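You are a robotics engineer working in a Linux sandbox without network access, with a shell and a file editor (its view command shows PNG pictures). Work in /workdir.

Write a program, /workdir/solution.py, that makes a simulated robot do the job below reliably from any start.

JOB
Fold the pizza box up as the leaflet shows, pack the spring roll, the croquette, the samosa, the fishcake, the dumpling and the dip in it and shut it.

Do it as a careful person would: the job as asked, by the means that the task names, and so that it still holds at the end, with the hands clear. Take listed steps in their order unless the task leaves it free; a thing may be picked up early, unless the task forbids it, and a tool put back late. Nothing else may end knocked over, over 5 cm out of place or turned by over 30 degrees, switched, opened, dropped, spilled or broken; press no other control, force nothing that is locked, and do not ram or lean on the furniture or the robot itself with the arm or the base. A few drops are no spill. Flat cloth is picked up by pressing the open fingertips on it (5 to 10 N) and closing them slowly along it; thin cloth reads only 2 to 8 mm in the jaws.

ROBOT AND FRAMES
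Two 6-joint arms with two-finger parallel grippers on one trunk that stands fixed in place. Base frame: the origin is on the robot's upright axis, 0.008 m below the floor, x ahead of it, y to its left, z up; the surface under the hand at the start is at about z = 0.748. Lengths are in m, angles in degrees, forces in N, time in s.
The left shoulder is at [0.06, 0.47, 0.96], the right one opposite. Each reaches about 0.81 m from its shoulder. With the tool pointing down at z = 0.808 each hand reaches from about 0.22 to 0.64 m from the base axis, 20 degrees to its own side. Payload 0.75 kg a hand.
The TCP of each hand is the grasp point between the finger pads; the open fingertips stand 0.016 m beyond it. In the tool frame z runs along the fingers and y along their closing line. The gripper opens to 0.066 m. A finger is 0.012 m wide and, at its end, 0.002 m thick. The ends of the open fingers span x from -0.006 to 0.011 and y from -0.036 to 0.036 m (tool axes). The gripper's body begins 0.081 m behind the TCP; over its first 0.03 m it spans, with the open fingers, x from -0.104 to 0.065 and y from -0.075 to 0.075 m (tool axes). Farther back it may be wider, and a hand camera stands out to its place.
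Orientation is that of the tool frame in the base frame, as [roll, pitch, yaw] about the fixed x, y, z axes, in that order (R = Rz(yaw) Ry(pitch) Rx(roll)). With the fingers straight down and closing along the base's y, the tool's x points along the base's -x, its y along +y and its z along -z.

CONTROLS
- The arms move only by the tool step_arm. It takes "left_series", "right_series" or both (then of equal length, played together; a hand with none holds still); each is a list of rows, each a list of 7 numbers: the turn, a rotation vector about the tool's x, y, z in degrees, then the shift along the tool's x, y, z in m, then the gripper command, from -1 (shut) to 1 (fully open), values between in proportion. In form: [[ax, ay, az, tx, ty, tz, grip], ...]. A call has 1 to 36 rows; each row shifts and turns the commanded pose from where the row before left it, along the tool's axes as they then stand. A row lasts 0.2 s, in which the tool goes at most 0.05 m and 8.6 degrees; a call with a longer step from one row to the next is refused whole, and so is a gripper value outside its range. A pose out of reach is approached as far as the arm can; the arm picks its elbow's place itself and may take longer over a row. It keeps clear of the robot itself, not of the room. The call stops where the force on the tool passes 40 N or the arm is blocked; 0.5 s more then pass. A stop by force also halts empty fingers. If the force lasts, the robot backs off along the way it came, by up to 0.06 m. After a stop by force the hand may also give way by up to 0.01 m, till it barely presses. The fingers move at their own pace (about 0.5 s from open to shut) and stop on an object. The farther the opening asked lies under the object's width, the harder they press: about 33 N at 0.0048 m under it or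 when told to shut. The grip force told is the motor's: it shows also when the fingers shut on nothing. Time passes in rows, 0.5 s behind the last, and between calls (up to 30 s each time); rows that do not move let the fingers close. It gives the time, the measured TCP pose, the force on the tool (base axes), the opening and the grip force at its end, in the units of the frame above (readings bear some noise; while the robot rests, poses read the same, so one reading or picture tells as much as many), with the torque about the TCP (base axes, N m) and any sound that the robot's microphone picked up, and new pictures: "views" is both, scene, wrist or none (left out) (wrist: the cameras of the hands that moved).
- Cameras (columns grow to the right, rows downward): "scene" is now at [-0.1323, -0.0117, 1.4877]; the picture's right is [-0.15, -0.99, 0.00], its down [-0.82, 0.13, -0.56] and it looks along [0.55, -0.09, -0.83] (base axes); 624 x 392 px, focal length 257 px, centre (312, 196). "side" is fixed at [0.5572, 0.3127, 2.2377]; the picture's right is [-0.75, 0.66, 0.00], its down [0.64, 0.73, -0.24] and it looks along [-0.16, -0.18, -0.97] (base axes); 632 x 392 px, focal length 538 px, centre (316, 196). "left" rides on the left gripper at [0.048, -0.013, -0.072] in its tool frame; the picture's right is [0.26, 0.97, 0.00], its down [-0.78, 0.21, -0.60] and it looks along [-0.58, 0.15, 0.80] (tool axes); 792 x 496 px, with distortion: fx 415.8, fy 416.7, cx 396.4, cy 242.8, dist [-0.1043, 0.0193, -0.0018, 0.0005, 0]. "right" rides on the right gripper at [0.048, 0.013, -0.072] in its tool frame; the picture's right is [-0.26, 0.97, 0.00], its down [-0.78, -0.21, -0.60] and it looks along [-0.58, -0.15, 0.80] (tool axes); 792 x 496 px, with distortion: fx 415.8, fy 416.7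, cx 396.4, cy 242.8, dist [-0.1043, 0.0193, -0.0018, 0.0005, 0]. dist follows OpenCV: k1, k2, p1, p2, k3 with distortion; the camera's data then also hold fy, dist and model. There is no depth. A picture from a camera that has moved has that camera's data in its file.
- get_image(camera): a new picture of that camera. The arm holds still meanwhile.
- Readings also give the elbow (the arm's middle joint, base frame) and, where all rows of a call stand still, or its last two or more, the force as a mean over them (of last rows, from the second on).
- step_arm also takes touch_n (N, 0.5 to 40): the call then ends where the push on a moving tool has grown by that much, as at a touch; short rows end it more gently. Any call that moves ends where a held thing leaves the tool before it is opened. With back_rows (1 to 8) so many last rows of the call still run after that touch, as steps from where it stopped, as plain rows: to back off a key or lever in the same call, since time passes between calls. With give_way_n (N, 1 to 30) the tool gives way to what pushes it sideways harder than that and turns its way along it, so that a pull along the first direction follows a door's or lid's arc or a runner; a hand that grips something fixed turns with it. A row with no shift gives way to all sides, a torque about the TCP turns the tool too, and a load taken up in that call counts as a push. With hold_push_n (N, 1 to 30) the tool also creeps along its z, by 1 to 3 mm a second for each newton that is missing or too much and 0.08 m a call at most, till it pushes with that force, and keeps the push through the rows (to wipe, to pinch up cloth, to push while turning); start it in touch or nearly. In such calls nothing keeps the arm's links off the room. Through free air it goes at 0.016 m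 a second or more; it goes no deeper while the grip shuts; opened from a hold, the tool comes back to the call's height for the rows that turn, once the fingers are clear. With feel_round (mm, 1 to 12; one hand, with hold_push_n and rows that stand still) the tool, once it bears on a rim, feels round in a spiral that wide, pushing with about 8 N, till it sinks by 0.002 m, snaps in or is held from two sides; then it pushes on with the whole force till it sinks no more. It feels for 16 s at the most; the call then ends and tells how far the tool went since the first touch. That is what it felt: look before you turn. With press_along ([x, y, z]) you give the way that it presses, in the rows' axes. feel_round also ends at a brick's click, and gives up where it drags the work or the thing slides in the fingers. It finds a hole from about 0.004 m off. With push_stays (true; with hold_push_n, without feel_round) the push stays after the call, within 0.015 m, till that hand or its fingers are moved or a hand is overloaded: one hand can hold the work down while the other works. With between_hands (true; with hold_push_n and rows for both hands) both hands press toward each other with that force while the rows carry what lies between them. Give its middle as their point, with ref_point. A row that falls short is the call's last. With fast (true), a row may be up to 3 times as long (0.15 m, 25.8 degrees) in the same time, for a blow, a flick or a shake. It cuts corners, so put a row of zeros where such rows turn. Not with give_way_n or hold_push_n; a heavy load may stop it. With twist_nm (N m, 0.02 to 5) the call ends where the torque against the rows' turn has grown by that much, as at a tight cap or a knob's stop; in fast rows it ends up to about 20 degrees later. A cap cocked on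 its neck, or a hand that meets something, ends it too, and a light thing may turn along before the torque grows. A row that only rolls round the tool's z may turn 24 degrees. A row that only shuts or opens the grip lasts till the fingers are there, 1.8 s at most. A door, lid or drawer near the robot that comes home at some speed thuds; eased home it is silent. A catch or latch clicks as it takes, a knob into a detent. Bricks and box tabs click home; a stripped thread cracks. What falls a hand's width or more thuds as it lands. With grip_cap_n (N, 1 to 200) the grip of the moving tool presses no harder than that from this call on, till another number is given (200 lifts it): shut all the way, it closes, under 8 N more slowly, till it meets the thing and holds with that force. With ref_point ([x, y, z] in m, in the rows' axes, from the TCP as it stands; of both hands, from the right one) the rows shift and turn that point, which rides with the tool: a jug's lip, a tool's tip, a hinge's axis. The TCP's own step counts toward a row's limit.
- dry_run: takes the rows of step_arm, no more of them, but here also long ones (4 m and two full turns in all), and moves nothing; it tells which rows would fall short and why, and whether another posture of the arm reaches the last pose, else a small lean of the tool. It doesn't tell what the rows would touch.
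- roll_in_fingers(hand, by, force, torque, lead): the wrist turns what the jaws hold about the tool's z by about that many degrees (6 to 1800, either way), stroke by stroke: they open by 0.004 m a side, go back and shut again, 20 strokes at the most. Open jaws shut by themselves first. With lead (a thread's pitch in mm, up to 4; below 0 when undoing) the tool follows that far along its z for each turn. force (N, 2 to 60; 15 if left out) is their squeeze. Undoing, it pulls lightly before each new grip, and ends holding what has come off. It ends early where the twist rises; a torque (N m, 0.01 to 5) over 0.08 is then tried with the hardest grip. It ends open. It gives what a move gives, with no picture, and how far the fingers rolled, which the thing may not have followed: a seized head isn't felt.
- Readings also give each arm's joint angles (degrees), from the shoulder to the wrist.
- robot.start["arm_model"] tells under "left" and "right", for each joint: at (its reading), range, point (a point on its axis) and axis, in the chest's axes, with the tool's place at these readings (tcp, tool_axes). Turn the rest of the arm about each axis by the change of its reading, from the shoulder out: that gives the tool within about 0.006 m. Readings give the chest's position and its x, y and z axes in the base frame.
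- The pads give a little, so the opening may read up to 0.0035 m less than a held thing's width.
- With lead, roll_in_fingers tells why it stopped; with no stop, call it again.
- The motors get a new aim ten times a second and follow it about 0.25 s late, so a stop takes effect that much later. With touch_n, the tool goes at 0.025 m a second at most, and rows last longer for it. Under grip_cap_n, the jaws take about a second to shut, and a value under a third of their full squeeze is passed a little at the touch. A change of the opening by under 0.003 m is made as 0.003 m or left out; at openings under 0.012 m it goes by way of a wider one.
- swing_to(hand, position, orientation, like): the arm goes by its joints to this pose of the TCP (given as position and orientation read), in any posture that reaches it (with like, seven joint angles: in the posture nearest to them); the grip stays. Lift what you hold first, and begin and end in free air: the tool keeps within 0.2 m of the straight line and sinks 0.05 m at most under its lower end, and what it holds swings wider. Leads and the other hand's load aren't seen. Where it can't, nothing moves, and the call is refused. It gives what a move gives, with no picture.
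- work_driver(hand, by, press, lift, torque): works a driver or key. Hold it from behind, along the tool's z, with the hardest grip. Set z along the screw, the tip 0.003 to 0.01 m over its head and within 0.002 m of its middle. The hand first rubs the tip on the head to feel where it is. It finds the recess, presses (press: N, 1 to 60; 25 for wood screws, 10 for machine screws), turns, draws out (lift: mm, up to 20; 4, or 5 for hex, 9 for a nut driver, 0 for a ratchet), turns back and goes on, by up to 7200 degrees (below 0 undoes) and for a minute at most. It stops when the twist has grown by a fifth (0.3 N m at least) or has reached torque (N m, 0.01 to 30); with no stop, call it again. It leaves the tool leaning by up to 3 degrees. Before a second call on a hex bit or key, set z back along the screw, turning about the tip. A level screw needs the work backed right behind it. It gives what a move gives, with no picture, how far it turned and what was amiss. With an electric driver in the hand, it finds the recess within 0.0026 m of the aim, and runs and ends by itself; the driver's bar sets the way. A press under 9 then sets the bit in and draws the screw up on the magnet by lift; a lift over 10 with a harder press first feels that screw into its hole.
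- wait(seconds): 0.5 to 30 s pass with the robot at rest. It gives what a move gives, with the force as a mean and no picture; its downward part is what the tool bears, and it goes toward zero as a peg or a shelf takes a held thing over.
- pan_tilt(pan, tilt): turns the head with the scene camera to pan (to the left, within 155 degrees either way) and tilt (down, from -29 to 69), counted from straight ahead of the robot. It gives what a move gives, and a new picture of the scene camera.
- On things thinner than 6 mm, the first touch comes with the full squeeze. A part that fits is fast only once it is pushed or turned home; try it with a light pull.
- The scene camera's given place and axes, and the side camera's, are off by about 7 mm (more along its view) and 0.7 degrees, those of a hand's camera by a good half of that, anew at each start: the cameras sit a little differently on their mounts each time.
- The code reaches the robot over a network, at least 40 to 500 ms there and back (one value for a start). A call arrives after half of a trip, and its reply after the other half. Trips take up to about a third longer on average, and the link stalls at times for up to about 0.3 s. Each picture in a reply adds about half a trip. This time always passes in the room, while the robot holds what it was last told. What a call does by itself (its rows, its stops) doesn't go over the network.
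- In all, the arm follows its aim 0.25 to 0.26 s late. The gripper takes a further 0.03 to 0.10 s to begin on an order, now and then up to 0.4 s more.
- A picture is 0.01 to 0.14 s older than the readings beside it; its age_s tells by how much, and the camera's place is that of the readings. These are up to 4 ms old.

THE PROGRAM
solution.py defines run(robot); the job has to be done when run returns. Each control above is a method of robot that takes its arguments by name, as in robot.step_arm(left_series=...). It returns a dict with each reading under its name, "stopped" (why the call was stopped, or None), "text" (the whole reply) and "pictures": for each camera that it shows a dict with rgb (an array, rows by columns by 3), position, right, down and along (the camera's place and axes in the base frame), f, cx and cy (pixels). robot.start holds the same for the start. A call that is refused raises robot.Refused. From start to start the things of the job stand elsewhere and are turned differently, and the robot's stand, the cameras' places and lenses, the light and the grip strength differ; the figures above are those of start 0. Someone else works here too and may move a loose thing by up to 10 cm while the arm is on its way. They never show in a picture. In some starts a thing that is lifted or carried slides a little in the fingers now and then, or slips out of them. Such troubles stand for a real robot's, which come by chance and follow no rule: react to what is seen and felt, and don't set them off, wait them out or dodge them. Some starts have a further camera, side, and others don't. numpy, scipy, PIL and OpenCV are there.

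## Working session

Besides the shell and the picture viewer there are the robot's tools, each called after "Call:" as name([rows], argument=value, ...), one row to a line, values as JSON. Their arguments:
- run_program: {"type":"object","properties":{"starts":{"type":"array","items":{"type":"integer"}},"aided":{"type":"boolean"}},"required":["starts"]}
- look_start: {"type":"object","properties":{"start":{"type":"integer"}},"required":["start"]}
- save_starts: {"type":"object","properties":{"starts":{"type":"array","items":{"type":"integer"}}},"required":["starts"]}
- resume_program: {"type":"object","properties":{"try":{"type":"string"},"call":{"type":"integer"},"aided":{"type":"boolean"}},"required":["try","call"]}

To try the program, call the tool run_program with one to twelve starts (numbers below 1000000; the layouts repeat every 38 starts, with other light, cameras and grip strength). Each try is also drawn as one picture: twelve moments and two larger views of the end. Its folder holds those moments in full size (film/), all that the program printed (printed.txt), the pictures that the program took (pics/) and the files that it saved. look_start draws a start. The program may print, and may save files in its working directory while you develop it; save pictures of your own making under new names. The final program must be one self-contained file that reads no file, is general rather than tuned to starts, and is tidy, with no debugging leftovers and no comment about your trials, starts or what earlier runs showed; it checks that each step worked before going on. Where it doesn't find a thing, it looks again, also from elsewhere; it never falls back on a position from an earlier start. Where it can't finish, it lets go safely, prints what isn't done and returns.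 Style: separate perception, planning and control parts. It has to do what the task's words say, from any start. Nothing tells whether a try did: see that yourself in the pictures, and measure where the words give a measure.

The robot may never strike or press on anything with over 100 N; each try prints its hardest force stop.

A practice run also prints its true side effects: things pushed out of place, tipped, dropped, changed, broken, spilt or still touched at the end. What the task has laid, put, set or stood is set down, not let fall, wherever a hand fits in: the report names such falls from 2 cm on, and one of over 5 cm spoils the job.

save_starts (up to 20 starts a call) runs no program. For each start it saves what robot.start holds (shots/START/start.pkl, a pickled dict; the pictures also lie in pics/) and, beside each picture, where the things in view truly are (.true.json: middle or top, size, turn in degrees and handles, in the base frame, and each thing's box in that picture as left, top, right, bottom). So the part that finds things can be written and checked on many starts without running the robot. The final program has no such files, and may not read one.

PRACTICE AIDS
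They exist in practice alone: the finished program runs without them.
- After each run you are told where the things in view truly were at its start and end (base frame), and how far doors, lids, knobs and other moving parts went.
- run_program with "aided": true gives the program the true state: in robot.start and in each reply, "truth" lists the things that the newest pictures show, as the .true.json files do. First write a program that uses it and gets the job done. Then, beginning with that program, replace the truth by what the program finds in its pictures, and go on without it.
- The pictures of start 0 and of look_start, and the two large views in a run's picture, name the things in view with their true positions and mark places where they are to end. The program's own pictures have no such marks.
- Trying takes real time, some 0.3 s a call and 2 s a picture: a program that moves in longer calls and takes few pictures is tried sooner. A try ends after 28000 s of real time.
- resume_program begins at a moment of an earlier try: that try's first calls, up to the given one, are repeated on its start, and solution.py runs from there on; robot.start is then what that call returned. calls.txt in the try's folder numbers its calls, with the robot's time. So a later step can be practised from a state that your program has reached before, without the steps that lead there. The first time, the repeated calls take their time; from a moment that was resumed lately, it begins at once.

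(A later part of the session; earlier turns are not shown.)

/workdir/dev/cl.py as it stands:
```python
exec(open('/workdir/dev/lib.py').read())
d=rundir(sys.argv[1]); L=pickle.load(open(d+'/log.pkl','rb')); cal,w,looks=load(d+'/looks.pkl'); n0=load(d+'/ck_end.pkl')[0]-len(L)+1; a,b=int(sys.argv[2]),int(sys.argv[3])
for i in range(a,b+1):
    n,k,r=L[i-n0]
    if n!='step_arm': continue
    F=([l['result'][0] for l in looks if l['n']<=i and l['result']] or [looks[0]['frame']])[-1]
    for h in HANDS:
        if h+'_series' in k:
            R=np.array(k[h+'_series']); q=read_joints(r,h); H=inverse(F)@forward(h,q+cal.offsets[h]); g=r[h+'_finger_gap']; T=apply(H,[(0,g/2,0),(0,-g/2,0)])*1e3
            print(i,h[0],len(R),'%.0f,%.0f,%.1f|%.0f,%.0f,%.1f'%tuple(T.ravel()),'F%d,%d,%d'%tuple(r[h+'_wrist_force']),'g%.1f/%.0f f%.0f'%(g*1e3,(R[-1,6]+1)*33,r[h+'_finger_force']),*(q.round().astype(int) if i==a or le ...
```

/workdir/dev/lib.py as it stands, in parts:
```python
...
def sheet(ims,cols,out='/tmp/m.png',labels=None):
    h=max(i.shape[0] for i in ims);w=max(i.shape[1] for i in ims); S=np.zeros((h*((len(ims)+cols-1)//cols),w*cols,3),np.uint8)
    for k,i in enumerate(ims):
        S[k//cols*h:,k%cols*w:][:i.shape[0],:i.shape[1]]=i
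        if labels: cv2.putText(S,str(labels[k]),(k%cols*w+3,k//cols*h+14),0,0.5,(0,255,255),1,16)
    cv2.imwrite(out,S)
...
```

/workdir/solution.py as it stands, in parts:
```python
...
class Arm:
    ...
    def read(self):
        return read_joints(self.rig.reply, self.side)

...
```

```bash
cd /workdir; cat old/src/x_quick.py; echo ------; cat old/e24.py; echo ------; cat old/e32.py
```

```text
HALF=[(0,-0.2127),(0.038,-0.2127),(0.041,-0.2155),(0.072,-0.2155),(0.075,-0.2127),(0.0965,-0.2127),(0.0985,-0.165),(0.1055,-0.162),(0.142,-0.162),(0.1515,-0.142),(0.1515,-0.1032),(0.1529,-0.1032),(0.1529,0.1032),(0.1515,0.1032),(0.1515,0.141),(0.142,0.1605),(0.1055,0.1605),(0.104,0.1645),(0.113,0.1695),(0.122,0.178),(0.132,0.193),(0.141,0.21),(0.141,0.337),(0.098,0.353),(0.098,0.36),(0.093,0.36),(0.083,0.403),(0,0.403)]
MOUNT={s:inverse(TIP)@pose((0.0484,-0.0127*k,-0.0725),axes((-0.5767,0.1527*k,0.8026),np.array((0.2559*k,0.9667,0)))) for s,k in zip(HANDS,(1,-1))}
def proj(c,cam,P):
    Q=(P-cam[:3,3])@cam[:3,:3]; z=np.maximum(Q[...,2],1e-4); x=Q[...,0]/z;y=Q[...,1]/z
    if 'dist' in c:
        k1,k2,p1,p2,k3=c['dist']; r2=np.minimum(x*x+y*y,9); g=1+k1*r2+k2*r2*r2
        x,y=x*g+2*p1*x*y+p2*(r2+2*x*x),y*g+p1*(r2+2*y*y)+2*p2*x*y
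    return np.stack([c['f']*x+c['cx'],c.get('fy',c['f'])*y+c['cy']],-1)
def samples():
    H=np.array(HALF); poly=np.vstack([H,H[-2:0:-1]*[-1,1]]);P=[];N=[]
    for a,b in zip(poly,np.roll(poly,-1,0)):
        L=np.linalg.norm(b-a); d=(b-a)/L
        if L>0.012:
            for s in np.arange(0.004,L-0.003,0.005): P.append([*(a+d*s),0.003]); N.append([d[1],-d[0],0])
    return np.array(P),np.array(N)
def normals(c,cam,P,T,N):
    uv=proj(c,cam,P); n=unit((proj(c,cam,P+1e-4*T)-uv)[:,::-1]*[1,-1]); return uv,n*np.sign(np.sum(n*(proj(c,cam,P+1e-3*N)-uv),1))[:,None]
def fitview(c,cam):
    P,N=samples(); f=cv2.GaussianBlur(c['rgb'].astype(np.float32),(0,0),1.0)+4; ch,lum=np.log(f[...,0]/f[...,2]),f.mean(2)
    dark=cv2.dilate((lum<0.45*np.percentile(lum,70)).astype(np.uint8),np.ones((3,3))); dark=cv2.dilate(cv2.morphologyEx(dark,cv2.MORPH_OPEN,np.ones((11,11))),np.ones((7,7)))
    for rg in (50,40,25,12,6,4):
        uv,n=normals(c,cam,P,np.cross(Z,N),N); s=np.arange(-rg-2,rg+2.1,0.5); G=uv[:,None]+n[:,None]*s[None,:,None]
        v=map_coordinates(ch,[G[...,1],G[...,0]],order=1); bad=map_coordinates(dark,[G[...,1],G[...,0]],order=0,cval=1)>0
        g=v[:,:-8]-v[:,8:]; g[bad[:,:-8]|bad[:,8:]]=0; k=g.argmax(1); ok=(g.max(1)>0.12)&(k>0)&(k<g.shape[1]-1)&(apply(inverse(cam),P)[:,2]>0.03)
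        w=np.maximum(g-0.7*g.max(1)[:,None],0)*(abs(np.arange(g.shape[1])-k[:,None])<7); tgt=uv+n*((w*s[4:-4]).sum(1)/(w.sum(1)+1e-9))[:,None]
        def res(x): return np.r_[np.sum((proj(c,cam@small_pose(x),P[ok])-tgt[ok])*n[ok],1),x[:3]/0.06*rg/8,x[3:]/0.01*rg/8]
        x=least_squares(res,np.zeros(6),loss='cauchy',f_scale=rg/5,x_scale=0.01).x; k=np.where(ok)[0][abs(res(x)[:-6])<2]; cam=cam@small_pose(x)
    return cam,P[k],tgt[k],n[k]
def fitfingers(c,h,gap):
    x0,x1,t,a,b,cc,d=-0.0022,0.0075,0.0024,0.275,0.06,0.294,0.166; E=[]
    for s in(1,-1):
        S=np.array([1,s,1]); o=np.array([-0.0027,gap/2,0])
        for p,q,n in(([x0+.001,0,0],[x1-.001,0,0],6),([x0-a*.002,b*.002,-.002],[x0-a*.03,b*.03,-.03],8),([x1+cc*.002,t+d*.002,-.002],[x1+cc*.025,t+d*.025,-.025],8)):
            P=np.linspace((o+p)*S,(o+q)*S,n); E.append(np.c_[P,np.tile(unit(P[-1]-P[0]),(n,1)),unit(P-(o+[0.002,0.002,-0.015])*S)])
    E=np.vstack(E); lum=cv2.GaussianBlur(c['rgb'].astype(np.float32).mean(2),(0,0),0.8); x=np.zeros(6)
    for rg in(35,20,8,4,3):
        uv,n=normals(c,MOUNT[h]@small_pose(x),E[:,:3],E[:,3:6],E[:,6:]); s=np.arange(-rg-2,rg+2.1,0.5); G=uv[:,None]+n[:,None]*s[None,:,None]; v=map_coordinates(lum,[G[...,1],G[...,0]],order=1)
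        g=v[:,8:]-v[:,:-8]; k=(g/(v[:,:-8]+10)).argmax(1); g=g*(abs(np.arange(g.shape[1])-k[:,None])<7); w=np.maximum(g-0.7*g.max(1)[:,None],0); tgt=uv+n*((w*s[4:-4]).sum(1)/(w.sum(1)+1e-9))[:,None]
        x=least_squares(lambda x:np.r_[np.sum((proj(c,MOUNT[h]@small_pose(x),E[:,:3])-tgt)*n,1),x[:3]/.003,x[3:]/.004],x,loss='soft_l1',f_scale=rg/6,x_scale=0.01).x
    return x,E[:,:3],tgt,n
def calibrate(arms,box,views):
    def B(x): return box@flat_pose(*x[:3],x[3])
    def res(x):
        out=[]
        for h,q,c,P,tgt,n in views:
            y=x[4+12*HANDS.index(h):][:12]; out.append(np.sum((proj(c,inverse(B(x))@forward(h,q+y[:6])@MOUNT[h]@small_pose(y[6:]),P)-tgt)*n,1)/6)
        for h in HANDS:
            y=x[4+12*HANDS.index(h):][:12]; _,P,tgt,n=arms[h].fing
            out+=[np.sum((proj(LOG.start['pictures'][h],MOUNT[h]@small_pose(y[6:]),P)-tgt)*n,1)/3,y/[.8,.6,.8,2.5,2.5,2.5,.005,.005,.005,.004,.004,.004]]
        return np.concatenate(out+[x[:4]/[.001,.001,.001,.3]])
    x=least_squares(res,np.zeros(28),x_scale='jac').x; dbg('cal',x[:4],x[4:16],x[16:],res(x).std()*6)
    for h in HANDS: y=x[4+12*HANDS.index(h):][:12]; a=arms[h]; a.offsets=y[:6]; a.mount=y[6:]
    return B(x)
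def tool(p,z,yaw): return pose(p,axes(z,turn(Z,yaw)@-X))
def setup(robot):
    arms={h:Arm(robot,h) for h in HANDS}; b=robot.truth()['pizza box']; box=pose(Z*b['foot_top_z'][0])@truebox(); views=[]
    for h,a in arms.items(): a.fing=fitfingers(robot.start['pictures'][h],h,0.066); a.mount=a.fing[0]
    arms['right'].move(tool((0.3,-0.35,1.0),-Z,0))
    for h,L in(('left',[((-0.08,0,0.22),(-.3,0,-1),0),((-0.06,0.12,0.12),(-.3,0,-1),0),((-0.02,0.0,0.12),-Z,-90),((0.0,0.05,0.1),-Z,-160),((-0.04,-0.05,0.1),(.5,0,-1),0),((-0.08,0.25,0.25),-Z,0)]),
               ('right',[((-0.06,-0.14,0.22),(-.2,.3,-1),0),((-0.03,-0.12,0.12),(0,.3,-1),50),((0,-0.07,0.09),(0,.8,-1),90),((0.0,-0.09,0.1),(.2,.5,-1),150),((-0.08,-0.25,0.2),-Z,70)])):
        for p,z,yaw in L:
            a=arms[h]; a.move(*[box@tool(p,z,yaw)]*2,shift=0.04,degrees=8); c=robot.get_image(camera=h)['pictures'][h]; cam,*o=fitview(c,inverse(box)@a.tip@MOUNT[h]@small_pose(a.mount)); views.append((h,a.read_joints(),c,*o))
    return arms,calibrate(arms,box,views)
def truebox():
    th=LOG.truth(); M={'front wall':(0,-.1067),'left side':(-.1015,0),'right side':(.1015,0),'back wall':(0,.1066),'wall top':(0,-.1578),'inner wall':(0,-.1644),'lid':(0,.158),'lid flap':(0,.36)}
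    M={k:v for k,v in M.items() if k in th and abs(th[k]['pivot'][2]-th['pizza box']['centre'][2])<0.004}
    A=[0j]+[complex(*M[k]) for k in M if k in th];B=[complex(*th['pizza box']['centre'][:2])]+[complex(*th[k]['pivot'][:2]) for k in M if k in th];A=np.array(A);B=np.array(B)
    a=np.angle(np.sum((B-B.mean())*np.conj(A-A.mean()))+0.004*np.exp(1j*np.radians(th['pizza box']['yaw']))); o=B.mean()-A.mean()*np.exp(1j*a)
    return flat_pose(o.real,o.imag,0,np.degrees(a))
def brief(a,box,*x):
    dbg(a.side[0],*x,(apply(inverse(box),a.aim[:3,3])*1e3).round().astype(int),((a.tip[:3,3]-a.aim[:3,3])@box[:3,:3]*1e3).round().astype(int),'F',np.round(a.reading('wrist_force')).astype(int),'gap %.1f f %.1f'%(a.reading('finger_gap')*1e3,a.reading('finger_force')),tr().split(' t',1)[-1])
def tname(n): return n.replace('near','left').replace('far','right').replace('wing','lid wing')
class W:
    def __init__(s,arms,box): s.arms=arms; s.off=box@inverse(truebox()); s.box=Box(box)
    def look(s,cam='scene'):
        for c in ('scene',cam):
            LOG.get_image(camera=c); t=LOG.truth()
            if c=='scene': s.box.frame=s.off@truebox()@pose(Z*CARD/2)
            for n in PANELS:
                if tname(n) in t: s.box.angles[n]=t[tname(n)]['now']
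            pv=[(n,t[tname(n)]['pivot']) for n in('lid','lid flap','near wing','far wing') if tname(n) in t]
            if pv:
                K=('back wall','lid'); x0=np.array([s.box.angles[k] for k in K],float); wt=np.array([1 if k in t else 1e-5 for k in K])
                x=least_squares(lambda x:np.concatenate([(s.box.folded(dict(zip(K,x))).crease_frame(n,0)[:3,3]-p)[1:] for n,p in pv]+[(x-x0)*wt]),x0+[0,5]).x; s.box.angles.update(zip(K,x.round(1).tolist()))
            if cam=='scene': break
        return s.box
def spin(a,T):
    c=[T,T@pose(rotation=turn(Z,180))]; q=[joints_for(a.side,t) for t in c]
    return 0 if abs(q[0][5])<=abs(q[1][5]) else 180
def goto(a,T,h=0.12,**k):
    z=max(T[2,3],0.745+h); up=a.aim.copy(); up[2,3]=max(z,up[2,3]); a.move(up,**k); U=T.copy(); U[2,3]=z
    while joints_for(a.side,U) is None and U[2,3]>T[2,3]: U[2,3]-=0.01
    q0,q1=a.goal+a.offsets,joints_for(a.side,U); a.follow(np.linspace(q0,q1,int(abs(q1-q0).max()/6)+2)[1:]); a.move(T)
def margin(a,poses):
    m=99
    for T in poses:
        q=joints_for(a.side,T)
        if q is None: return -99
        m=min(m,(q-JOINT_RANGE[:,0]).min(),(JOINT_RANGE[:,1]-q).min(),q[4]-10,q[2]-15)
    return m
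def ratchet(w,a,name,along,bm,stop=99):
    wd=PANELS[name].width; gap=lambda:float(a.reading('finger_gap'))
    for cycle in range(7):
        box=w.look(a.side); th=box.angles[name]
        if name=='inner wall': th+=box.angles['wall top']; box=box.folded({'wall top':0,'front wall':0})
        C=box.crease_frame(name,0)@pose(Y*along); reach=wd*np.cos(np.radians(th))+0.0015*np.sin(np.radians(th)); d=0.062-reach
        if th<20: d=min(d,0.015)
        if th>stop: return
        R0=axes(-Z,Y); R0=R0@turn(Z,spin(a,C@pose(rotation=R0))); e=-X@R0; z0=CARD/2; g0=min(0.066,d+reach+0.005)
        def P(z,b,g): return C@pose((-d,0,z+z0),turn(-Y,b))@pose(X*g/2,R0)
        tips=lambda:apply(inverse(C)@a.tip,[e*gap()/2,-e*gap()/2])[:,2]
        (goto if cycle==0 else Arm.move)(a,P(0.05,-2.5,g0),gap=g0); b0=-6.5 if th<5 else -1; a.move(P(0.012,b0,g0)); a.settle(0.0015)
        if th<5:
            a.move(P(0.004,b0,g0),shift=0.005); a.stay(3,push=-10*Z,at=-e*g0/2); zt=tips()[1]
            a.move(*[P(0,0,g0)]*3,degrees=3,push=-20*Z-5*C[:3,0],at=e*g0/2); z0=tips()[0]; b0=0
            for i in range(4):
                h=tips()[1]-zt
                if 0.0002<h<0.0008: break
                b0-=np.degrees((h-0.0005)/g0); a.move(*[P(0,b0,g0)]*3)
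            dbg('level',i,round(b0,1),(np.array([zt,z0,*tips()])*1e3).round(1))
        else: a.move(P(0,b0,g0),shift=0.005); a.stay(3,push=-17*Z,at=e*g0/2)
        a.move(*[P(0,b0,g0-0.005)]*3,gap=g0-0.013,grip_cap_n=18 if th<10 else 10); g1=gap()
        for b in np.linspace(b0,bm,5)[1:]:
            g=gap(); a.move(P(0,b,g-0.001),degrees=3,at=e*g/2,gap=g-0.007,push=-np.interp(b,[15,30],[20 if th<10 else 17,14])*Z-5*C[:3,0]*(th<10),grip_cap_n=float(np.interp(b,[17,30],[18,14])) if th<10 else 9)
            if gap()<g-0.005: break
        brief(a,C,round(b),round((g0-g1)*1e3,1))
        if gap()<g-0.005 and th>15:
            for i in range(8):
                g=gap(); a.move(P(0,b,max(g-0.01,0)),gap=g-0.012,at=e*g/2,push=-15*Z)
                if gap()>g-0.003 or gap()<0.025: break
            if gap()<0.025:
                a.move(P(0.004,b,gap()),push=0); a.stay(3,gap=0,grip_cap_n=15); brief(a,C,'grip'); a.move(P(0.004,0,0.025)); a.stay(2,gap=0.066); a.move(P(0.07,0,0.066)); return
        a.move(P(0.003,b,gap()+0.002),gap=gap()+0.002,push=0); a.move(P(0.003,b,0.066),gap=0.066)
        a.move(P(0.05,0,0.066))
def overfold(w,a,name,along,top,hold):
    box=w.look(a.side); wd=PANELS[name].width
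    G=lambda th,r,R=None:box.crease_frame(name,th)@pose((r,along,0),R0 if R is None else R)
    R0=max(((min(margin(a,[G(t,0.02,R) for t in range(75,top+1,5)]),12)-abs(p)/20,R) for p in(0,20,-20) for R in[turn(Z,p)@axes(-X,Y),turn(Z,p)@axes(-X,-Y)]),key=lambda v:v[0])[1]
    th=box.angles[name]; C=box.crease_frame(name,90); out=wd*np.cos(np.radians(th))/2; S=lambda r:C@pose((r,along,-out),R0)
    goto(a,S(0.07),gap=0.066); a.move(S(0.008)); a.move(G(90,0.008),gap=0,grip_cap_n=15,shift=0.004); a.stay(5); brief(a,C,'grip')
    a.move(G(125,0.008),degrees=4); a.move(G(80,0.008)); a.stay(2,gap=0.02); r=wd-0.02
    a.move(G(75,r),shift=0.006); a.stay(3,gap=0,grip_cap_n=25); brief(a,C,'regrip')
    a.move(*[G(t,r) for t in np.linspace(75,top,14)]); brief(a,C,'top'); LOG.wait(seconds=hold)
    a.move(*[G(t,r) for t in np.linspace(top,82,10)]); a.stay(2,gap=0.03); a.move(G(90,0.07)); brief(a,C,'done',tr()[:34])
def ear(w,a,name,top,hold):
    box=w.look(a.side); up=np.sign(box.crease_frame(name,0)[2,1]); R0=axes(-up*Y,X); R0=R0@turn(Z,spin(a,box.crease_frame(name,75)@pose(rotation=R0))); par=PANELS[name].parent
    G=lambda th,h,b=box:b.crease_frame(name,th)@pose((0.04,up*h,0),R0)
    goto(a,G(0,0.045),gap=0.03); a.move(G(0,0.005)); a.settle(); a.stay(3,gap=0,grip_cap_n=20); LOG.get_image(camera=a.side); brief(a,box.frame,'grip')
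    b=box.folded({par:88}); a.move(*[G(t,0.005,b) for t in np.linspace(0,top,28)],degrees=8); brief(a,box.frame,'top',tr()); LOG.wait(seconds=hold)
    a.move(*[G(t,0.005,b) for t in np.linspace(top,82,10)],degrees=8); a.stay(2,gap=0.03); a.move(G(82,0.045)); brief(a,box.frame,'done',tr())
def carry(w,a,name,along,x,y,yaw):
    box=w.look(a.side); R0=axes(-X,Y); R0=R0@turn(Z,spin(a,box.crease_frame(name,90)@pose(Y*along,R0)))
    G=lambda b,r:b.crease_frame(name,87)@pose((r,along,0),R0)
    goto(a,G(box,0.07),gap=0.04); a.move(G(box,0.015)); a.settle(); a.stay(4,gap=0,grip_cap_n=20); new=box.placed(flat_pose(x,y,box.frame[2,3],yaw))
    a.move(*[G(box.placed(f),0.015) for f in between(box.frame,new.frame,0.01,2)]); a.stay(2,gap=0.04); a.move(G(new,0.07)); dbg(tr())

def front(w,t=40,xr=-0.065,xl=0.07):
    L,R=w.arms['left'],w.arms['right']; box=w.look('left'); B=box.frame
    goto(L,B@tool((0,0.04,0.012),-Z,90),gap=0.066); L.move(B@tool((0,0.04,0.001),-Z,90),shift=0.004); L.stay(3,push=-10*Z,at=(0,0,0)); box=w.look('left'); B=box.frame
    Rt=turn(X,t)@axes(-Z,-X); up=turn(X,t)@Y
    def U(p,g=0): return B@pose(np.array(p)-up*g/2,Rt)
    def on(f,a,b,s,o=0.002): p=apply(inverse(B)@box.folded({'front wall':f,'wall top':a}).crease_frame('inner wall',b),(s,0,-o)); p[0]=xr; return p
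    a0=np.array([box.angles[k] for k in('front wall','wall top','inner wall')]); e=on(*a0,0.05); dbg('edge',e,joints_for('right',U(e)),joints_for('right',U(on(90,70,65,0.022),0.04)))
    goto(R,U((xr,e[1]-0.012,0.03)),gap=0,grip_cap_n=10); R.move(U((xr,e[1]-0.012,0.003))); R.settle(); R.move(U((xr,e[1]+0.006,0.003)),shift=0.004); brief(R,B,'under',tr())
    P=lambda u,h,g:U((xr,-0.1067+u/1e3,h/1e3),g/1e3)
    R.move(P(-85,22,0),P(-68,43,0),P(-43,63,0),shift=0.008); R.move(P(-43,63,50),gap=0.05,shift=0.012)
    for u,h in((-12,72),(15,68),(35,63),(36,53)):
        R.move(P(u,h,50),shift=0.006); w.look('right'); brief(R,B,u,h)
    R.settle(0.003); w.look('right'); brief(R,B,u,h)
    checkpoint('over',w)
def home(w,xl=0.07):
    L,R=w.arms['left'],w.arms['right']; B=w.box.frame
    P=lambda g,h:B@tool((xl,-0.1067-0.002+g/2e3,h/1e3),-Z,0)
    L.stay(2,push=0); goto(L,P(43,85),gap=0.055); w.look('left'); L.move(P(43,52),shift=0.008)
    for g,h in ((43,50),(40,36),(35,25),(31,14),(29,7),(22,7),(12,7),(12,7)):
        L.move(*[P(g,h)]*3,gap=(g if g>12 else 0)/1e3,grip_cap_n=200 if h<10 else 15,push=-5*Z*(h>20)); w.look('left'); brief(L,B,g,h,tr()[:30])
    R.move(R.aim@pose(-Z*0.06),gap=0.05); L.stay(2,gap=0.04,push=0); L.move(L.aim@pose(-Z*0.08)); w.look('left'); dbg(tr())
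def seat(w):
    L=w.arms['left']; B=w.look('left').frame; P=lambda h:B@tool((0,-0.1067+0.004,h),-Z,90)
    goto(L,P(0.065),gap=0.04); L.settle(); L.move(P(0.054))
    for f in (4,8,14,20): L.stay(3,push=-f*Z,at=(0,0,0)); w.look('left'); brief(L,B,f)
    L.stay(2,push=0); L.move(P(0.12)); w.look('left'); dbg(tr())

def hold_tray(w,f=15):
    R=w.arms['right']; B=w.look('left').frame; Q=lambda h:B@pose((0,-0.1067+0.004,h),turn(X,45)@axes(-Z,-X)); goto(R,Q(0.065),gap=0); R.settle(); R.move(Q(0.054)); R.stay(3,push=-f*Z,at=(0,0,0))
def raise_lid(w,top):
    L=w.arms['left']; box=w.look('left'); B=box.frame; Rt=turn(X,-40)@axes(-Z,-X); Rt=Rt@turn(Z,spin(L,B@pose((0,0.4,0.02),Rt))); U=lambda y,z:B@pose((0,y,z),Rt)
    goto(L,U(0.415,0.03),gap=0,grip_cap_n=10); L.move(U(0.415,0.004)); L.settle(); L.move(U(0.39,0.004),shift=0.004)
    def on(t,s): return B@pose(apply(inverse(B)@box.folded({'back wall':min(t,90)}).crease_frame('lid',max(t-90,0)),(s,0,-0.002)),Rt)
    for t0,t1 in((2,30),(30,90),(90,top)):
        L.move(*[on(t,np.interp(t,[2,20,60],[0.23,0.19,0.15])) for t in np.linspace(t0,t1,10)]); w.look('left'); brief(L,B,t1)
    L.move(*[on(t,0.15) for t in np.linspace(top,25,14)]); L.move(on(25,0.3)); w.look('left'); brief(L,B)
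def wing(w,name,top,holds):
    a=w.arms['left']; box=w.look(a.side); up=np.sign(box.crease_frame(name,0)[2,1]); z=-up*Y*np.cos(.35)-X*np.sin(.35)
    G=lambda th,h,R=None:box.crease_frame(name,th)@pose((0.031,up*0.053,0),R0 if R is None else R)@pose(-Z*h)
    c=[(margin(a,[G(t,0,R) for t in range(0,top+1,10)]),R) for R in(axes(z,X),axes(z,-X))]; dbg([m for m,_ in c]); R0=max(c,key=lambda v:v[0])[1]
    goto(a,G(0,0.05),h=0.36,gap=0.04); a.move(G(0,0)); a.settle(); a.stay(4,gap=0,grip_cap_n=25); LOG.get_image(camera=a.side); brief(a,box.frame,'grip')
    for hold in holds:
        a.move(*[G(t,0) for t in np.linspace(box.angles[name],top,24)],degrees=8); LOG.get_image(camera=a.side); brief(a,box.frame,'top',tr()[:34])
        for i in range(0,hold,30): LOG.wait(seconds=min(30,hold-i))
        a.move(*[G(t,0) for t in np.linspace(top,85,10)],degrees=8); a.stay(3,gap=0.035); box=w.look('left'); brief(a,box.frame,'rest',hold)
        if hold!=holds[-1]: a.stay(4,gap=0)
    a.move(G(85,0.06))
def lift_lid(w,top,hold):
    a=w.arms['left']; box=w.look('left'); B=box.frame; R0=axes(-X,Y); R0=R0@turn(Z,spin(a,box.crease_frame('lid flap',90)@pose(rotation=R0)))
    def G(t,f,r=0.02): return box.folded({'back wall':min(t,88),'lid':max(t-88,0)}).crease_frame('lid flap',f)@pose((r,0,0),R0)
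    goto(a,G(0,55,0.07),gap=0.03); a.move(G(0,55,0.025)); a.settle(); a.stay(4,gap=0,grip_cap_n=25); brief(a,B,'grip')
    fl=lambda t:np.interp(t,[0,35,90,135],[55,55,0,-15])
    for t0,t1 in((0,30),(30,88),(88,top)):
        a.move(*[G(t,fl(t),0.025) for t in np.linspace(t0,t1,12)]); w.look('left'); brief(a,B,t1,tr()[:36],a.read_joints())
    LOG.wait(seconds=hold)
    a.move(*[G(t,10,0.025) for t in np.linspace(top-20,75,10)]); a.stay(3,gap=0.05); a.move(G(75,10,0.08)); w.look('left'); brief(a,B,tr()[:36])
def hold_side(w,f=12,p=35,y=-0.01):
    R=w.arms['right']; B=w.look('left').frame; Rt=turn(X,p)@axes(-Z,Y); Q=lambda h:B@pose((-0.102,y,0.03),Rt)@pose(-Z*h); dbg(joints_for('right',Q(0)))
    goto(R,Q(0.06),gap=0.04); R.move(Q(0)); R.settle(); R.stay(4,gap=0,grip_cap_n=200); R.stay(3,push=-f*Z,at=(0,0,0)); brief(R,B,'hold')
def ear2(w,a,name,top,holds):
    box=w.look(a.side); up=np.sign(box.crease_frame(name,0)[2,1]); R0=axes(-up*Y,X); R0=R0@turn(Z,spin(a,box.crease_frame(name,120)@pose(rotation=R0)))
    G=lambda th,h:box.crease_frame(name,th)@pose((0.04,up*h,0),R0); t0=box.angles[name]
    goto(a,G(t0,0.045),gap=0.03); a.move(G(t0,0.005)); a.settle()
    for hold in holds:
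        a.stay(3,gap=0,grip_cap_n=20); a.move(*[G(t,0.005) for t in np.linspace(t0,top,14)],degrees=8); LOG.get_image(camera=a.side); brief(a,box.frame,'top',tr()[:34],a.reading('moment'))
        for i in range(0,hold,30): LOG.wait(seconds=min(30,hold-i))
        t0=85; a.move(*[G(t,0.005) for t in np.linspace(top,t0,10)],degrees=8); a.stay(3,gap=0.04); LOG.get_image(camera=a.side); brief(a,box.frame,'rest',hold)
    a.move(G(t0,0.045))
def twist(w,a,name,r,h,top,hold,end,pitches=(0,),high=0.12):
    box=w.look(a.side); up=np.sign(box.crease_frame(name,0)[2,1]); t0=box.angles[name]
    G=lambda th,o=0,R=None:box.crease_frame(name,th)@pose((r,up*h,0),R0 if R is None else R)@pose(-Z*o)
    c=[(min(margin(a,[G(t,0,R) for t in np.linspace(t0,top,12)]+[G(t0,0.04,R)]),8)-i/10,R,p) for i,p in enumerate(pitches) for z in[turn(Z,-up*p)@(-up*Y)] for R in(axes(z,X),axes(z,-X))]; m,R0,p=max(c,key=lambda v:v[0]); dbg(name,m,p)
    goto(a,G(t0,0.04),h=high,gap=0.04); a.move(G(t0)); a.settle(); a.stay(6,gap=0,grip_cap_n=25); brief(a,box.frame,'grip')
    a.move(*[G(t) for t in np.linspace(t0,top,22)],degrees=8); LOG.wait(seconds=hold); w.look('left'); brief(a,box.frame,'top',tr()[:34])
    a.move(*[G(t) for t in np.linspace(top,end,9)],degrees=8); a.stay(3,gap=0.03); a.move(G(end,0.045)); w.look('left'); dbg({k:v for k,v in w.box.angles.items() if k in(name,'lid','back wall','lid flap')})
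def lidstate(w):
    b=w.look('left'); dbg({k:float(v) for k,v in b.angles.items() if k in('near wing','far wing','lid','back wall','lid flap')},[k for k in LOG.truth() if 'lid' in k or 'back wall' in k]); return b
------
def main(robot,w):
    a=L=w.arms['left']; R=w.arms['right']; B=w.look('left').frame; P=lambda h:B@tool((0.07,-0.1067+0.0033,h),-Z,0)
    goto(L,P(0.07),gap=0.03); L.move(P(0.006)); L.settle(); L.stay(8,gap=0,grip_cap_n=200)
    Q=lambda h:B@pose((-0.065,-0.1067+0.005,h),turn(X,40)@axes(-Z,-X)); goto(R,Q(0.065),gap=0); R.settle(); R.move(Q(0.054))
    for f,c in ((5,6),(10,6),(15,6),(20,6),(20,0),(25,0)): L.stay(5,grip_cap_n=c or 5,gap=0 if c else 0.02); R.stay(3,push=-f*Z,at=(0,0,0)); w.look('right'); brief(R,B,f,c)
    R.stay(2,push=0); R.move(Q(0.07)@pose(-Z*0.1)); L.stay(3,gap=0.03); L.move(P(0.08)); goto(R,tool((0.3,-0.3,1.0),-Z,0))
    carry(w,L,'near side',0.0,0.39,0.12,8); checkpoint('seat',w)
    for n,al in(('far wing',0.0),('near wing',0.0),('lid flap',0.0)):
        ratchet(w,L,n,al,35); overfold(w,L,n,al,140,5); checkpoint(n.replace(' ',''),w)
------
def lidstate(w):
    b=w.look('left'); dbg({k:float(v) for k,v in b.angles.items() if k in('near wing','far wing','lid','back wall','lid flap')},[k for k in LOG.truth() if 'lid' in k or 'back wall' in k]); return b
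def main(robot,w):
    a=L=w.arms['left']; R=w.arms['right']
    box=w.look('left'); B=box.frame.copy(); R0=axes(-X,Y); R0=R0@turn(Z,spin(a,box.crease_frame('lid flap',90)@pose(rotation=R0)))
    def G(t,f,r=0.025): return Box(B).folded({'back wall':t}).crease_frame('lid flap',f)@pose((r,0,0),R0)
    goto(a,G(0,55,0.07),gap=0.03); a.move(G(0,55)); a.settle(); a.stay(4,gap=0,grip_cap_n=25); brief(a,B,'grip')
    fl=lambda t:np.interp(t,[0,20,75,90],[55,55,0,0])
    for t0,t1 in((0,15),(15,40),(40,86)):
        a.move(*[G(t,fl(t)) for t in np.linspace(t0,t1,8)],push=B[:3,:3]@turn(X,t1)@Y*3*(t1<50),at=(0,0,0))
    Rt=G(90,0)[:3,:3]; a.stay(2,gap=0.012); a.move(G(86,4,-0.025))
    P=lambda l,s:pose(apply(Box(B).folded({'back wall':88}).crease_frame('lid',l),(s,0,-0.002))-B[:3,1]*0.033,Rt)
    a.move(P(0,0.177),gap=0.066,shift=0.01); a.move(*[P(l,np.interp(l,[0,60],[0.177,0.19])) for l in np.linspace(0,75,16)]); LOG.wait(seconds=30); lidstate(w); brief(a,B)
    a.move(*[P(l,0.19) for l in np.linspace(75,10,12)]); a.move(P(0,0.19)@pose(-Z*0.09)); lidstate(w); checkpoint('up',w)
    for n in('far wing','near wing'): twist(w,L,n,0.034,0.055,160,30,93,(15,10,5,0,-10),0.33); lidstate(w)
    checkpoint('wings',w)
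```

```bash
cd /workdir; for f in 30 33 34 36; do echo ------ $f; cat old/e$f.py; done; ls runs | tail -40 | tr '\n' ' '; df -h /workdir | tail -1
```

```text
------ 30
def twist(w,a,name,r,h,top,hold,end,pitches=(0,),high=0.12):
    box=w.look(a.side); up=np.sign(box.crease_frame(name,0)[2,1]); t0=box.angles[name]
    G=lambda th,o=0,R=None:box.crease_frame(name,th)@pose((r,up*h,0),R0 if R is None else R)@pose(-Z*o)
    c=[(min(margin(a,[G(t,0,R) for t in np.linspace(t0,top,12)]+[G(t0,0.04,R)]),8)-i/10,R,p) for i,p in enumerate(pitches) for z in[turn(Z,-up*p)@(-up*Y)] for R in(axes(z,X),axes(z,-X))]; m,R0,p=max(c,key=lambda v:v[0]); dbg(name,m,p)
    goto(a,G(t0,0.04),h=high,gap=0.04); a.move(G(t0)); a.settle(); a.stay(6,gap=0,grip_cap_n=25); brief(a,box.frame,'grip')
    a.move(*[G(t) for t in np.linspace(t0,top,22)],degrees=8); LOG.wait(seconds=hold); w.look('left'); brief(a,box.frame,'top',tr()[:34])
    a.move(*[G(t) for t in np.linspace(top,end,9)],degrees=8); a.stay(3,gap=0.03); a.move(G(end,0.045)); w.look('left'); dbg({k:v for k,v in w.box.angles.items() if k in(name,'lid','back wall','lid flap')})
def main(robot,w):
    a=L=w.arms['left']; R=w.arms['right']; R.stay(2,push=0); R.move(R.aim@pose(-Z*0.05)); hold_side(w,y=-0.05,f=15)
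    for n in('near back ear','far back ear'): twist(w,L,n,0.04,0.005,160,20,93)
    checkpoint('ears',w)
    box=w.look('left'); B=box.frame.copy(); R0=axes(-X,Y); R0=R0@turn(Z,spin(a,box.crease_frame('lid flap',90)@pose(rotation=R0)))
    def G(t,f,r=0.025): return Box(B).folded({'back wall':t}).crease_frame('lid flap',f)@pose((r,0,0),R0)
    goto(a,G(0,55,0.07),gap=0.03); a.move(G(0,55)); a.settle(); a.stay(4,gap=0,grip_cap_n=25); brief(a,B,'grip')
    fl=lambda t:np.interp(t,[0,20,75,90],[55,55,0,0])
    for t0,t1 in((0,15),(15,30),(30,55),(55,88)):
        a.move(*[G(t,fl(t)) for t in np.linspace(t0,t1,8)],push=B[:3,:3]@turn(X,t1)@Y*4,at=(0,0,0)); w.look('left'); brief(a,B,t1,tr()[:36],w.box.angles['back wall'])
    a.move(*[G(t,0) for t in np.linspace(88,50,10)],push=0); a.stay(3,gap=0.06); a.move(G(50,0,0.09)); w.look('left'); brief(a,B,tr()[:36],w.box.angles); checkpoint('up',w)
    for n in('far wing','near wing'): twist(w,L,n,0.031,0.053,155,30,93,(20,10,0,-10,30),0.33)
    checkpoint('wings',w)
------ 33
def main(robot,w):
    a=L=w.arms['left']; R=w.arms['right']; lidstate(w)
    for n in('far wing','near wing'): twist(w,L,n,0.034,0.055,160,30,93,(15,10,5,0,-10),0.30); lidstate(w)
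    checkpoint('wings',w)
    box=w.look('left'); box=Box(box.frame.copy(),box.angles); b0,l0,f0=[box.angles[k] for k in('back wall','lid','lid flap')]; R0=axes(-X,Y); R0=R0@turn(Z,spin(a,box.crease_frame('lid flap',f0)@pose(rotation=R0)))
    def G(s,f,r=0.025): return box.folded({'back wall':b0+(3-b0)*s,'lid':l0+(25-l0)*s}).crease_frame('lid flap',f)@pose((r,0,0),R0)@pose(X*0.02)
    goto(a,G(0,f0,0.06),h=0.3,gap=0.04); a.move(G(0,f0)); a.settle(); a.stay(6,gap=0,grip_cap_n=25); brief(a,box.frame,'grip')
    a.move(*[G(s,f0+(90-f0)*s) for s in np.linspace(0,1,10)],*[G(1,f) for f in np.linspace(90,142,10)]); LOG.wait(seconds=30); lidstate(w); brief(a,box.frame,'top')
    a.move(*[G(1,f) for f in np.linspace(142,90,8)],*[G(s,88) for s in np.linspace(1,0.4,6)]); a.stay(3,gap=0.05); a.move(G(0.4,88,0.09)); lidstate(w); checkpoint('flap',w)
------ 34
def main(robot,w):
    a=L=w.arms['left']; R=w.arms['right']; R.stay(2,push=0); R.stay(3,gap=0.03); R.move(R.aim@pose(-Z*0.08))
    box=lidstate(w); B=box.frame.copy()
    Q=lambda y,h:B@pose((0,y,h),turn(X,50)@axes(-Z,-X)); R.move(Q(-0.125,0.09),gap=0); R.move(Q(-0.122,0.042)); R.settle(); R.move(Q(-0.113,0.042)); B=w.look('right').frame.copy(); brief(R,B)
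    def P(y,z,lean=60): return B@pose((0,y,z),turn(X,-lean)@axes(-Z,-X))
    def on(al,be,s,lean): return P(*apply(Box(np.eye(4)).folded({'back wall':al}).crease_frame('lid',be),(s,0,-0.003))[1:],lean)
    c=apply(inverse(B)@box.crease_frame('lid',box.angles['lid']),(0.202,0,0))
    b0,l0=box.angles['back wall'],box.angles['lid']; goto(a,P(c[1]+0.03,c[2]-0.05),h=0.3,gap=0); a.move(on(b0,l0-8,0.16,60)); a.move(*[on(b0+(42-b0)*s,l0+(62-l0)*s,0.16,60) for s in np.linspace(0,1,12)]); lidstate(w)
    a.move(P(0.29,0.16),P(0.29,0.03,48),P(0.24,0.017,48)); a.settle(); lidstate(w)
    for y,z in((0.17,0.013),(0.15,0.014),(0.136,0.023),(0.122,0.032),(0.11,0.036)): a.move(P(y,z,48),shift=0.006)
    R.stay(2,push=B[:3,1]*3,at=(0,0,0)); a.stay(3,push=-B[:3,1]*5,at=(0,0,0)); LOG.wait(seconds=20); B=lidstate(w).frame.copy(); brief(a,B,'push',tr()[:36])
    if w.box.angles['back wall']<75: return
    a.move(P(0.16,0.035,50),push=0,shift=0.006); lidstate(w)
    U=lambda al,be,l,g:on(al,be,0.013,l)@pose(Y*g/2)
    a.move(U(40,30,62,0.03)@pose(-Z*0.01),gap=0.03)
    for al in(45,55,65,75,85): a.move(U(al,45,66,0.03),shift=0.004)
    O=lambda l,g:P(0.11,0.036,l)@pose(-Y*g/2)
    a.move(*[O(66,0.03)]*3,push=-B[:3,1]*4,at=(0,0.015,0)); lidstate(w)
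    if w.box.angles['back wall']<75: return
    for g in np.linspace(0.03,0.066,4)[1:]: a.move(O(66,g),gap=g,at=(0,g/2,0))
    lidstate(w); a.move(O(36,0.066),degrees=2); lidstate(w); brief(a,B,'rolled',tr()[:36])
    a.move(O(33,0.066),degrees=1,push=0); R.stay(2,push=0); lidstate(w); checkpoint('ajar',w)
    R.move(Q(-0.12,0.045),Q(-0.12,0.086)); R.settle(); lidstate(w); R.move(Q(-0.086,0.086),shift=0.004); w.look('right'); brief(R,B,'tuck',tr()[:36])
    for l,y,z in((30,-0.087,0.076),(27,-0.088,0.067),(24,-0.089,0.059)):
        a.move(O(l,0.066),degrees=1); R.move(Q(y,z),shift=0.004); w.look('right'); lidstate(w)
    a.move(O(22,0.066),degrees=1); lidstate(w); R.move(Q(-0.115,0.07),Q(-0.11,0.1),Q(-0.075,0.1)); w.look('right'); lidstate(w)
    for i,hold in enumerate((1,30,30)):
        R.move(Q(-0.08,0.056),shift=0.005); R.stay(3,push=-6*Z,at=(0,0,0)); LOG.wait(seconds=hold); lidstate(w); brief(R,B)
        if i==0: a.move(O(22,0.066)@pose(-Z*0.1))
        R.stay(2,push=0); R.move(Q(-0.1,0.12),shift=0.005); w.look('right'); lidstate(w)
    LOG.wait(seconds=30); lidstate(w); checkpoint('shut',w)
------ 36
def main(robot,w):
    L,R=w.arms['left'],w.arms['right']; R.stay(2,push=0); R.move(pose((-0.01,-0.12,0))@R.aim,shift=0.008); R.stay(3,gap=0.03); R.move(R.aim@pose(-Z*0.09)); B=w.look('right').frame.copy(); dbg(tr())
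    def O(az,t,r): return turn(Z,az)@turn(Y,-t)@turn(X,r)@axes(-Z,-X)
    def pos(n):
        for c in('right','scene','side'):
            robot.get_image(camera=c); t=LOG.truth().get(n)
            if t: return t
    for n,xy,t,r,az2 in(('spring roll',(-0.035,0.056),0,20,0),('croquette',(0.048,0.056),0,0,0),('samosa',(-0.04,0.008),20,0,90),('fishcake',(0.04,0.008),25,0,90),('dumpling',(0.04,-0.047),0,0,90),('dip',(-0.04,-0.047),20,0,90)):
        f=pos(n); half=f['size'][1]/2; g=min(0.066,2*half+0.02)
        p=np.array([*f['centre'][:2],f['foot_top_z'][0]+0.011]); deep=0.006 if not r else 0.003
        az=[f['yaw']+k*180 for k in(0,1)] if n in('spring roll','croquette') else [f['yaw']+90+k*60 for k in range(6)] if n=='samosa' else [30]
        az=min(az,key=lambda a:abs((a-30+(90 if r else 0)+180)%360-180)); G=pose(p,O(az,t,r))@pose(Z*deep); goto(R,pose(Z*0.08)@G,gap=0.066); R.settle(); pos(n); R.move(G,shift=0.01,gap=g); R.settle(); pos(n)
        R.stay(8,gap=0,grip_cap_n=4); dbg(n,az,'gap',R.reading('finger_gap'),R.reading('finger_force'),pos(n))
        R.move(pose(Z*0.065)@G,loaded=True,shift=0.01); q=apply(B,(*xy,0.0015+0.012)); D=pose(q,O(az2,t,r))@pose(Z*deep)
        if joints_for('right',pose(Z*0.07)@D) is None: D=pose(q,O(az2,t,20))@pose(Z*deep)
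        R.move(pose(Z*0.07)@D,loaded=True); R.settle(); dbg(R.reading('finger_gap'),R.reading('finger_force'),pos(n)); R.move(D,shift=0.008,loaded=True); R.settle(); dbg(pos(n)); R.stay(4,gap=float(R.reading('finger_gap'))+0.012); R.move(pose(Z*0.07)@D); dbg('left at',q,pos(n),tr()[:40])
    checkpoint('packed',w)
024_start8 025_start8 026_start8 027_start8 028_start8 029_start8 030_start8 031_start8 032_start8 033_start8 034_start8 035_start8 036_start8 037_start8 038_start8 039_start8 040_start8 041_start8 042_start8 043_start8 044_start8 045_start8 046_start8 047_start8 048_start8 049_start8 050_start8 051_start8 052_start8 053_start8 054_start8 055_start8 056_start8 057_start10 057_start15 057_start6 058_start10 058_start23 059_start10 060_start10 /dev/vda        252G  2.9G   79G   4% /
```

```bash
cd /workdir; ls runs/059_start10 | head -30 | tr '\n' ' '; grep -n "def main" -A32 runs/059_start10/solution.py 2>/dev/null | tail -40; python3 dev/cl.py 060_10 64 76; python3 dev/cl.py 059_10 64 84
```

```text
c0061_left.jpg c0062_right.jpg c0063_scene.jpg c0072_left.jpg c0074_left.jpg c0076_left.jpg c0078_left.jpg c0080_left.jpg c0082_left.jpg c0084_left.jpg c0090_left.jpg c0091_right.jpg c0092_scene.jpg c0100_left.jpg c0112_left.jpg c0113_right.jpg c0114_scene.jpg c0123_left.jpg c0135_left.jpg c0136_right.jpg c0137_scene.jpg c0145_left.jpg c0147_left.jpg c0149_left.jpg c0151_left.jpg c0153_left.jpg c0155_left.jpg c0157_left.jpg c0163_left.jpg c0164_right.jpg 1818:def main(b):
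1819-    name='far side'; way,=b.get_ready(pry_task(name)); arm=b.arms[way.side]
1820-    for trial,(cap,clear,inward) in enumerate([(18,.0005,5),(12,.0005,0),(18,-.0003,5),(12,-.0003,0),(8,-.0003,0),(12,-.001,0),(18,0.0005,0),(12,.0012,0)]):
1821-        outward=Box(b.box.frame).crease(name,0)[:3,0]; gap=FULL_GAP; pose,pin=partial(way.pose,b.box,0.0106),arm.finger_toward(-outward); push=-18*Z-inward*outward
1822-        arm.move(pose(0.0135,-5.5,gap),gap=gap); arm.settle(0.0015); arm.move(pose(0.005,-5.5,gap),metres=0.005); arm.stay(push=-8*Z,finger=-pin); table=arm.fingertip(-pin)[2]
1823-        arm.move(*[pose(CARD/2,0,gap)]*3,degrees=3,push=push,finger=pin); h,lean=arm.fingertip(pin)[2]-pose(0,0,gap)[2,3],0
1824-        lean-=np.degrees((arm.fingertip(-pin)[2]-table-0.0012)/gap); arm.move(*[pose(h,lean,gap)]*3)
1825-        lean-=np.degrees((arm.fingertip(-pin)[2]-table-clear)/gap); arm.move(*[pose(h,lean,gap)]*3); s='z%.1f '%((arm.fingertip(-pin)[2]-table)*1e3)
1826-        st=lambda:'[%.1f g%.1f f%.0f]'%((arm.fingertip(-pin)[2]-table)*1e3,arm.gap*1e3,b.rig.reply['left_finger_force'])
1827-        arm.move(*[pose(h,lean,gap-0.005)]*3,gap=gap-0.013,squeeze=cap); s+=st(); b.rig.call('get_image',camera='left')
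1828-        for l in (5,10,14,14,14,14):
1829-            arm.move(*[pose(h,l,arm.gap-0.0005)]*2,degrees=3); s+=st()
1830-            if trial in(0,3): b.rig.call('get_image',camera='left')
1831-            if b.rig.reply['left_finger_force']<1: break
1832-        dbg(cap,clear,inward,s); arm.move(pose(h,lean,arm.gap)); arm.let_go(FULL_GAP); arm.move(b.box.frame@way.keys[0]); b.look(arm,{name:(0,16)})
1833-RESUME='/workdir/runs/058_start10/ck_0.pkl'
64 l 3 156,-0,8.6|90,0,14.7 F-4,1,1 g66.0/66 f0 -34 30 108 -3 47 61 
65 l 2 158,-2,-0.2|92,-1,5.9 F-3,2,1 g66.0/66 f0 
66 l 3 158,-2,-0.2|93,-1,5.9 F-2,2,14 g65.3/66 f0 
67 l 4 158,-1,2.3|92,-1,2.3 F3,0,18 g66.0/66 f0 
68 l 3 158,-1,1.5|92,-1,2.3 F0,0,18 g65.7/66 f0 
69 l 3 158,-2,0.2|92,-2,2.4 F-2,0,21 g66.0/66 f0 
70 l 3 153,-1,-0.1|92,-1,2.5 F2,-2,16 g61.1/0 f13 
72 l 5 136,-1,9.1|98,-1,2.7 F-1,0,20 g38.1/0 f0 
74 l 2 116,-1,8.0|116,-1,8.0 F1,0,-3 g0.0/0 f17 
75 l 3 148,-1,14.0|84,-0,3.0 F0,0,-2 g65.6/66 f0 
76 l 4 141,1,84.8|76,1,73.6 F1,0,-3 g65.6/66 f0 
64 l 3 156,-0,9.3|90,0,15.2 F-4,1,1 g66.0/66 f0 -34 30 108 -3 47 60 
65 l 1 157,-1,6.6|92,-1,12.6 F-3,2,1 g66.0/66 f0 
66 l 2 158,-1,-0.5|93,-1,5.6 F-7,4,8 g65.3/66 f0 
67 l 3 159,-1,-0.5|94,-1,5.8 F-3,1,17 g64.9/66 f0 
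68 l 4 158,-1,2.4|93,-1,2.4 F8,0,24 g65.0/66 f0 
69 l 3 157,-1,0.7|92,-1,2.5 F2,1,24 g64.8/66 f0 
70 l 3 157,-1,0.2|92,-1,2.4 F3,2,24 g64.9/66 f0 
71 l 3 153,-1,-0.2|92,-1,2.4 F5,-2,22 g60.2/53 f15 
73 l 4 152,-1,7.5|92,-1,2.6 F8,0,23 g60.0/53 f14 
75 l 3 151,-1,12.8|92,-1,2.6 F5,-1,27 g59.6/53 f13 
77 l 3 150,-1,16.9|92,-1,2.8 F7,-1,24 g59.3/53 f12 
79 l 2 150,-1,16.9|92,-1,2.8 F6,-1,23 g59.2/53 f13 
81 l 2 150,-1,16.9|92,-1,2.8 F5,-2,23 g59.2/53 f12 
83 l 2 150,-1,16.9|92,-1,2.8 F6,-1,24 g59.2/53 f13 
```

```bash
cd /workdir; grep -n "def main" -A22 runs/060_start10/solution.py | cut -c1-260 | tail -12; rm -f /tmp/m.png; python3 -c "
exec(open('dev/lib.py').read())
fs=['060_start10/c0071','060_start10/c0073','059_start10/c0072','059_start10/c0074']
sheet([cv2.resize(cv2.imread('runs/'+f+'_left.jpg'),None,fx=.75,fy=.75) for f in fs],2,labels=fs)"
```

```text
1823-        arm.move(pose(0.0135,-5.5,gap),gap=gap); arm.settle(0.0015); arm.move(pose(0.005,-5.5,gap),metres=0.005); arm.stay(push=-8*Z,finger=-pin); table=arm.fingertip(-pin)[2]
1824-        arm.move(*[pose(CARD/2,0,gap)]*3,degrees=3,push=push,finger=pin); h,lean=arm.fingertip(pin)[2]-pose(0,0,gap)[2,3],0
1825-        lean-=np.degrees((arm.fingertip(-pin)[2]-table-0.0012)/gap); arm.move(*[pose(h,lean,gap)]*3)
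1826-        lean-=np.degrees((arm.fingertip(-pin)[2]-table-clear)/gap); arm.move(*[pose(h,lean,gap)]*3); s='z%.1f '%((arm.fingertip(-pin)[2]-table)*1e3)
1827-        st=lambda:'[%.1f g%.1f f%.0f F%d]'%((arm.fingertip(-pin)[2]-table)*1e3,arm.gap*1e3,b.rig.reply['left_finger_force'],b.rig.reply['left_wrist_force'][2])
1828-        arm.move(*[pose(h,lean,gap-0.005)]*3,gap=0,squeeze=cap); s+=st(); b.rig.call('get_image',camera='left')
1829-        for l in (10,17,24,31,38):
1830-            arm.move(*[pose(h,l,arm.gap-0.0005)],degrees=3); s+=st()
1831-            b.rig.call('get_image',camera='left'); s+=str(LOG.T.get(name,{}).get('now'))
1832-            if b.rig.reply['left_finger_force']<1: break
1833-        dbg(cap,clear,inward,s); arm.let_go(FULL_GAP); arm.back_off(0.07); b.look(arm,{name:(0,90)}); arm.move(b.box.frame@way.keys[0])
1834-RESUME='/workdir/runs/058_start10/ck_0.pkl'
```

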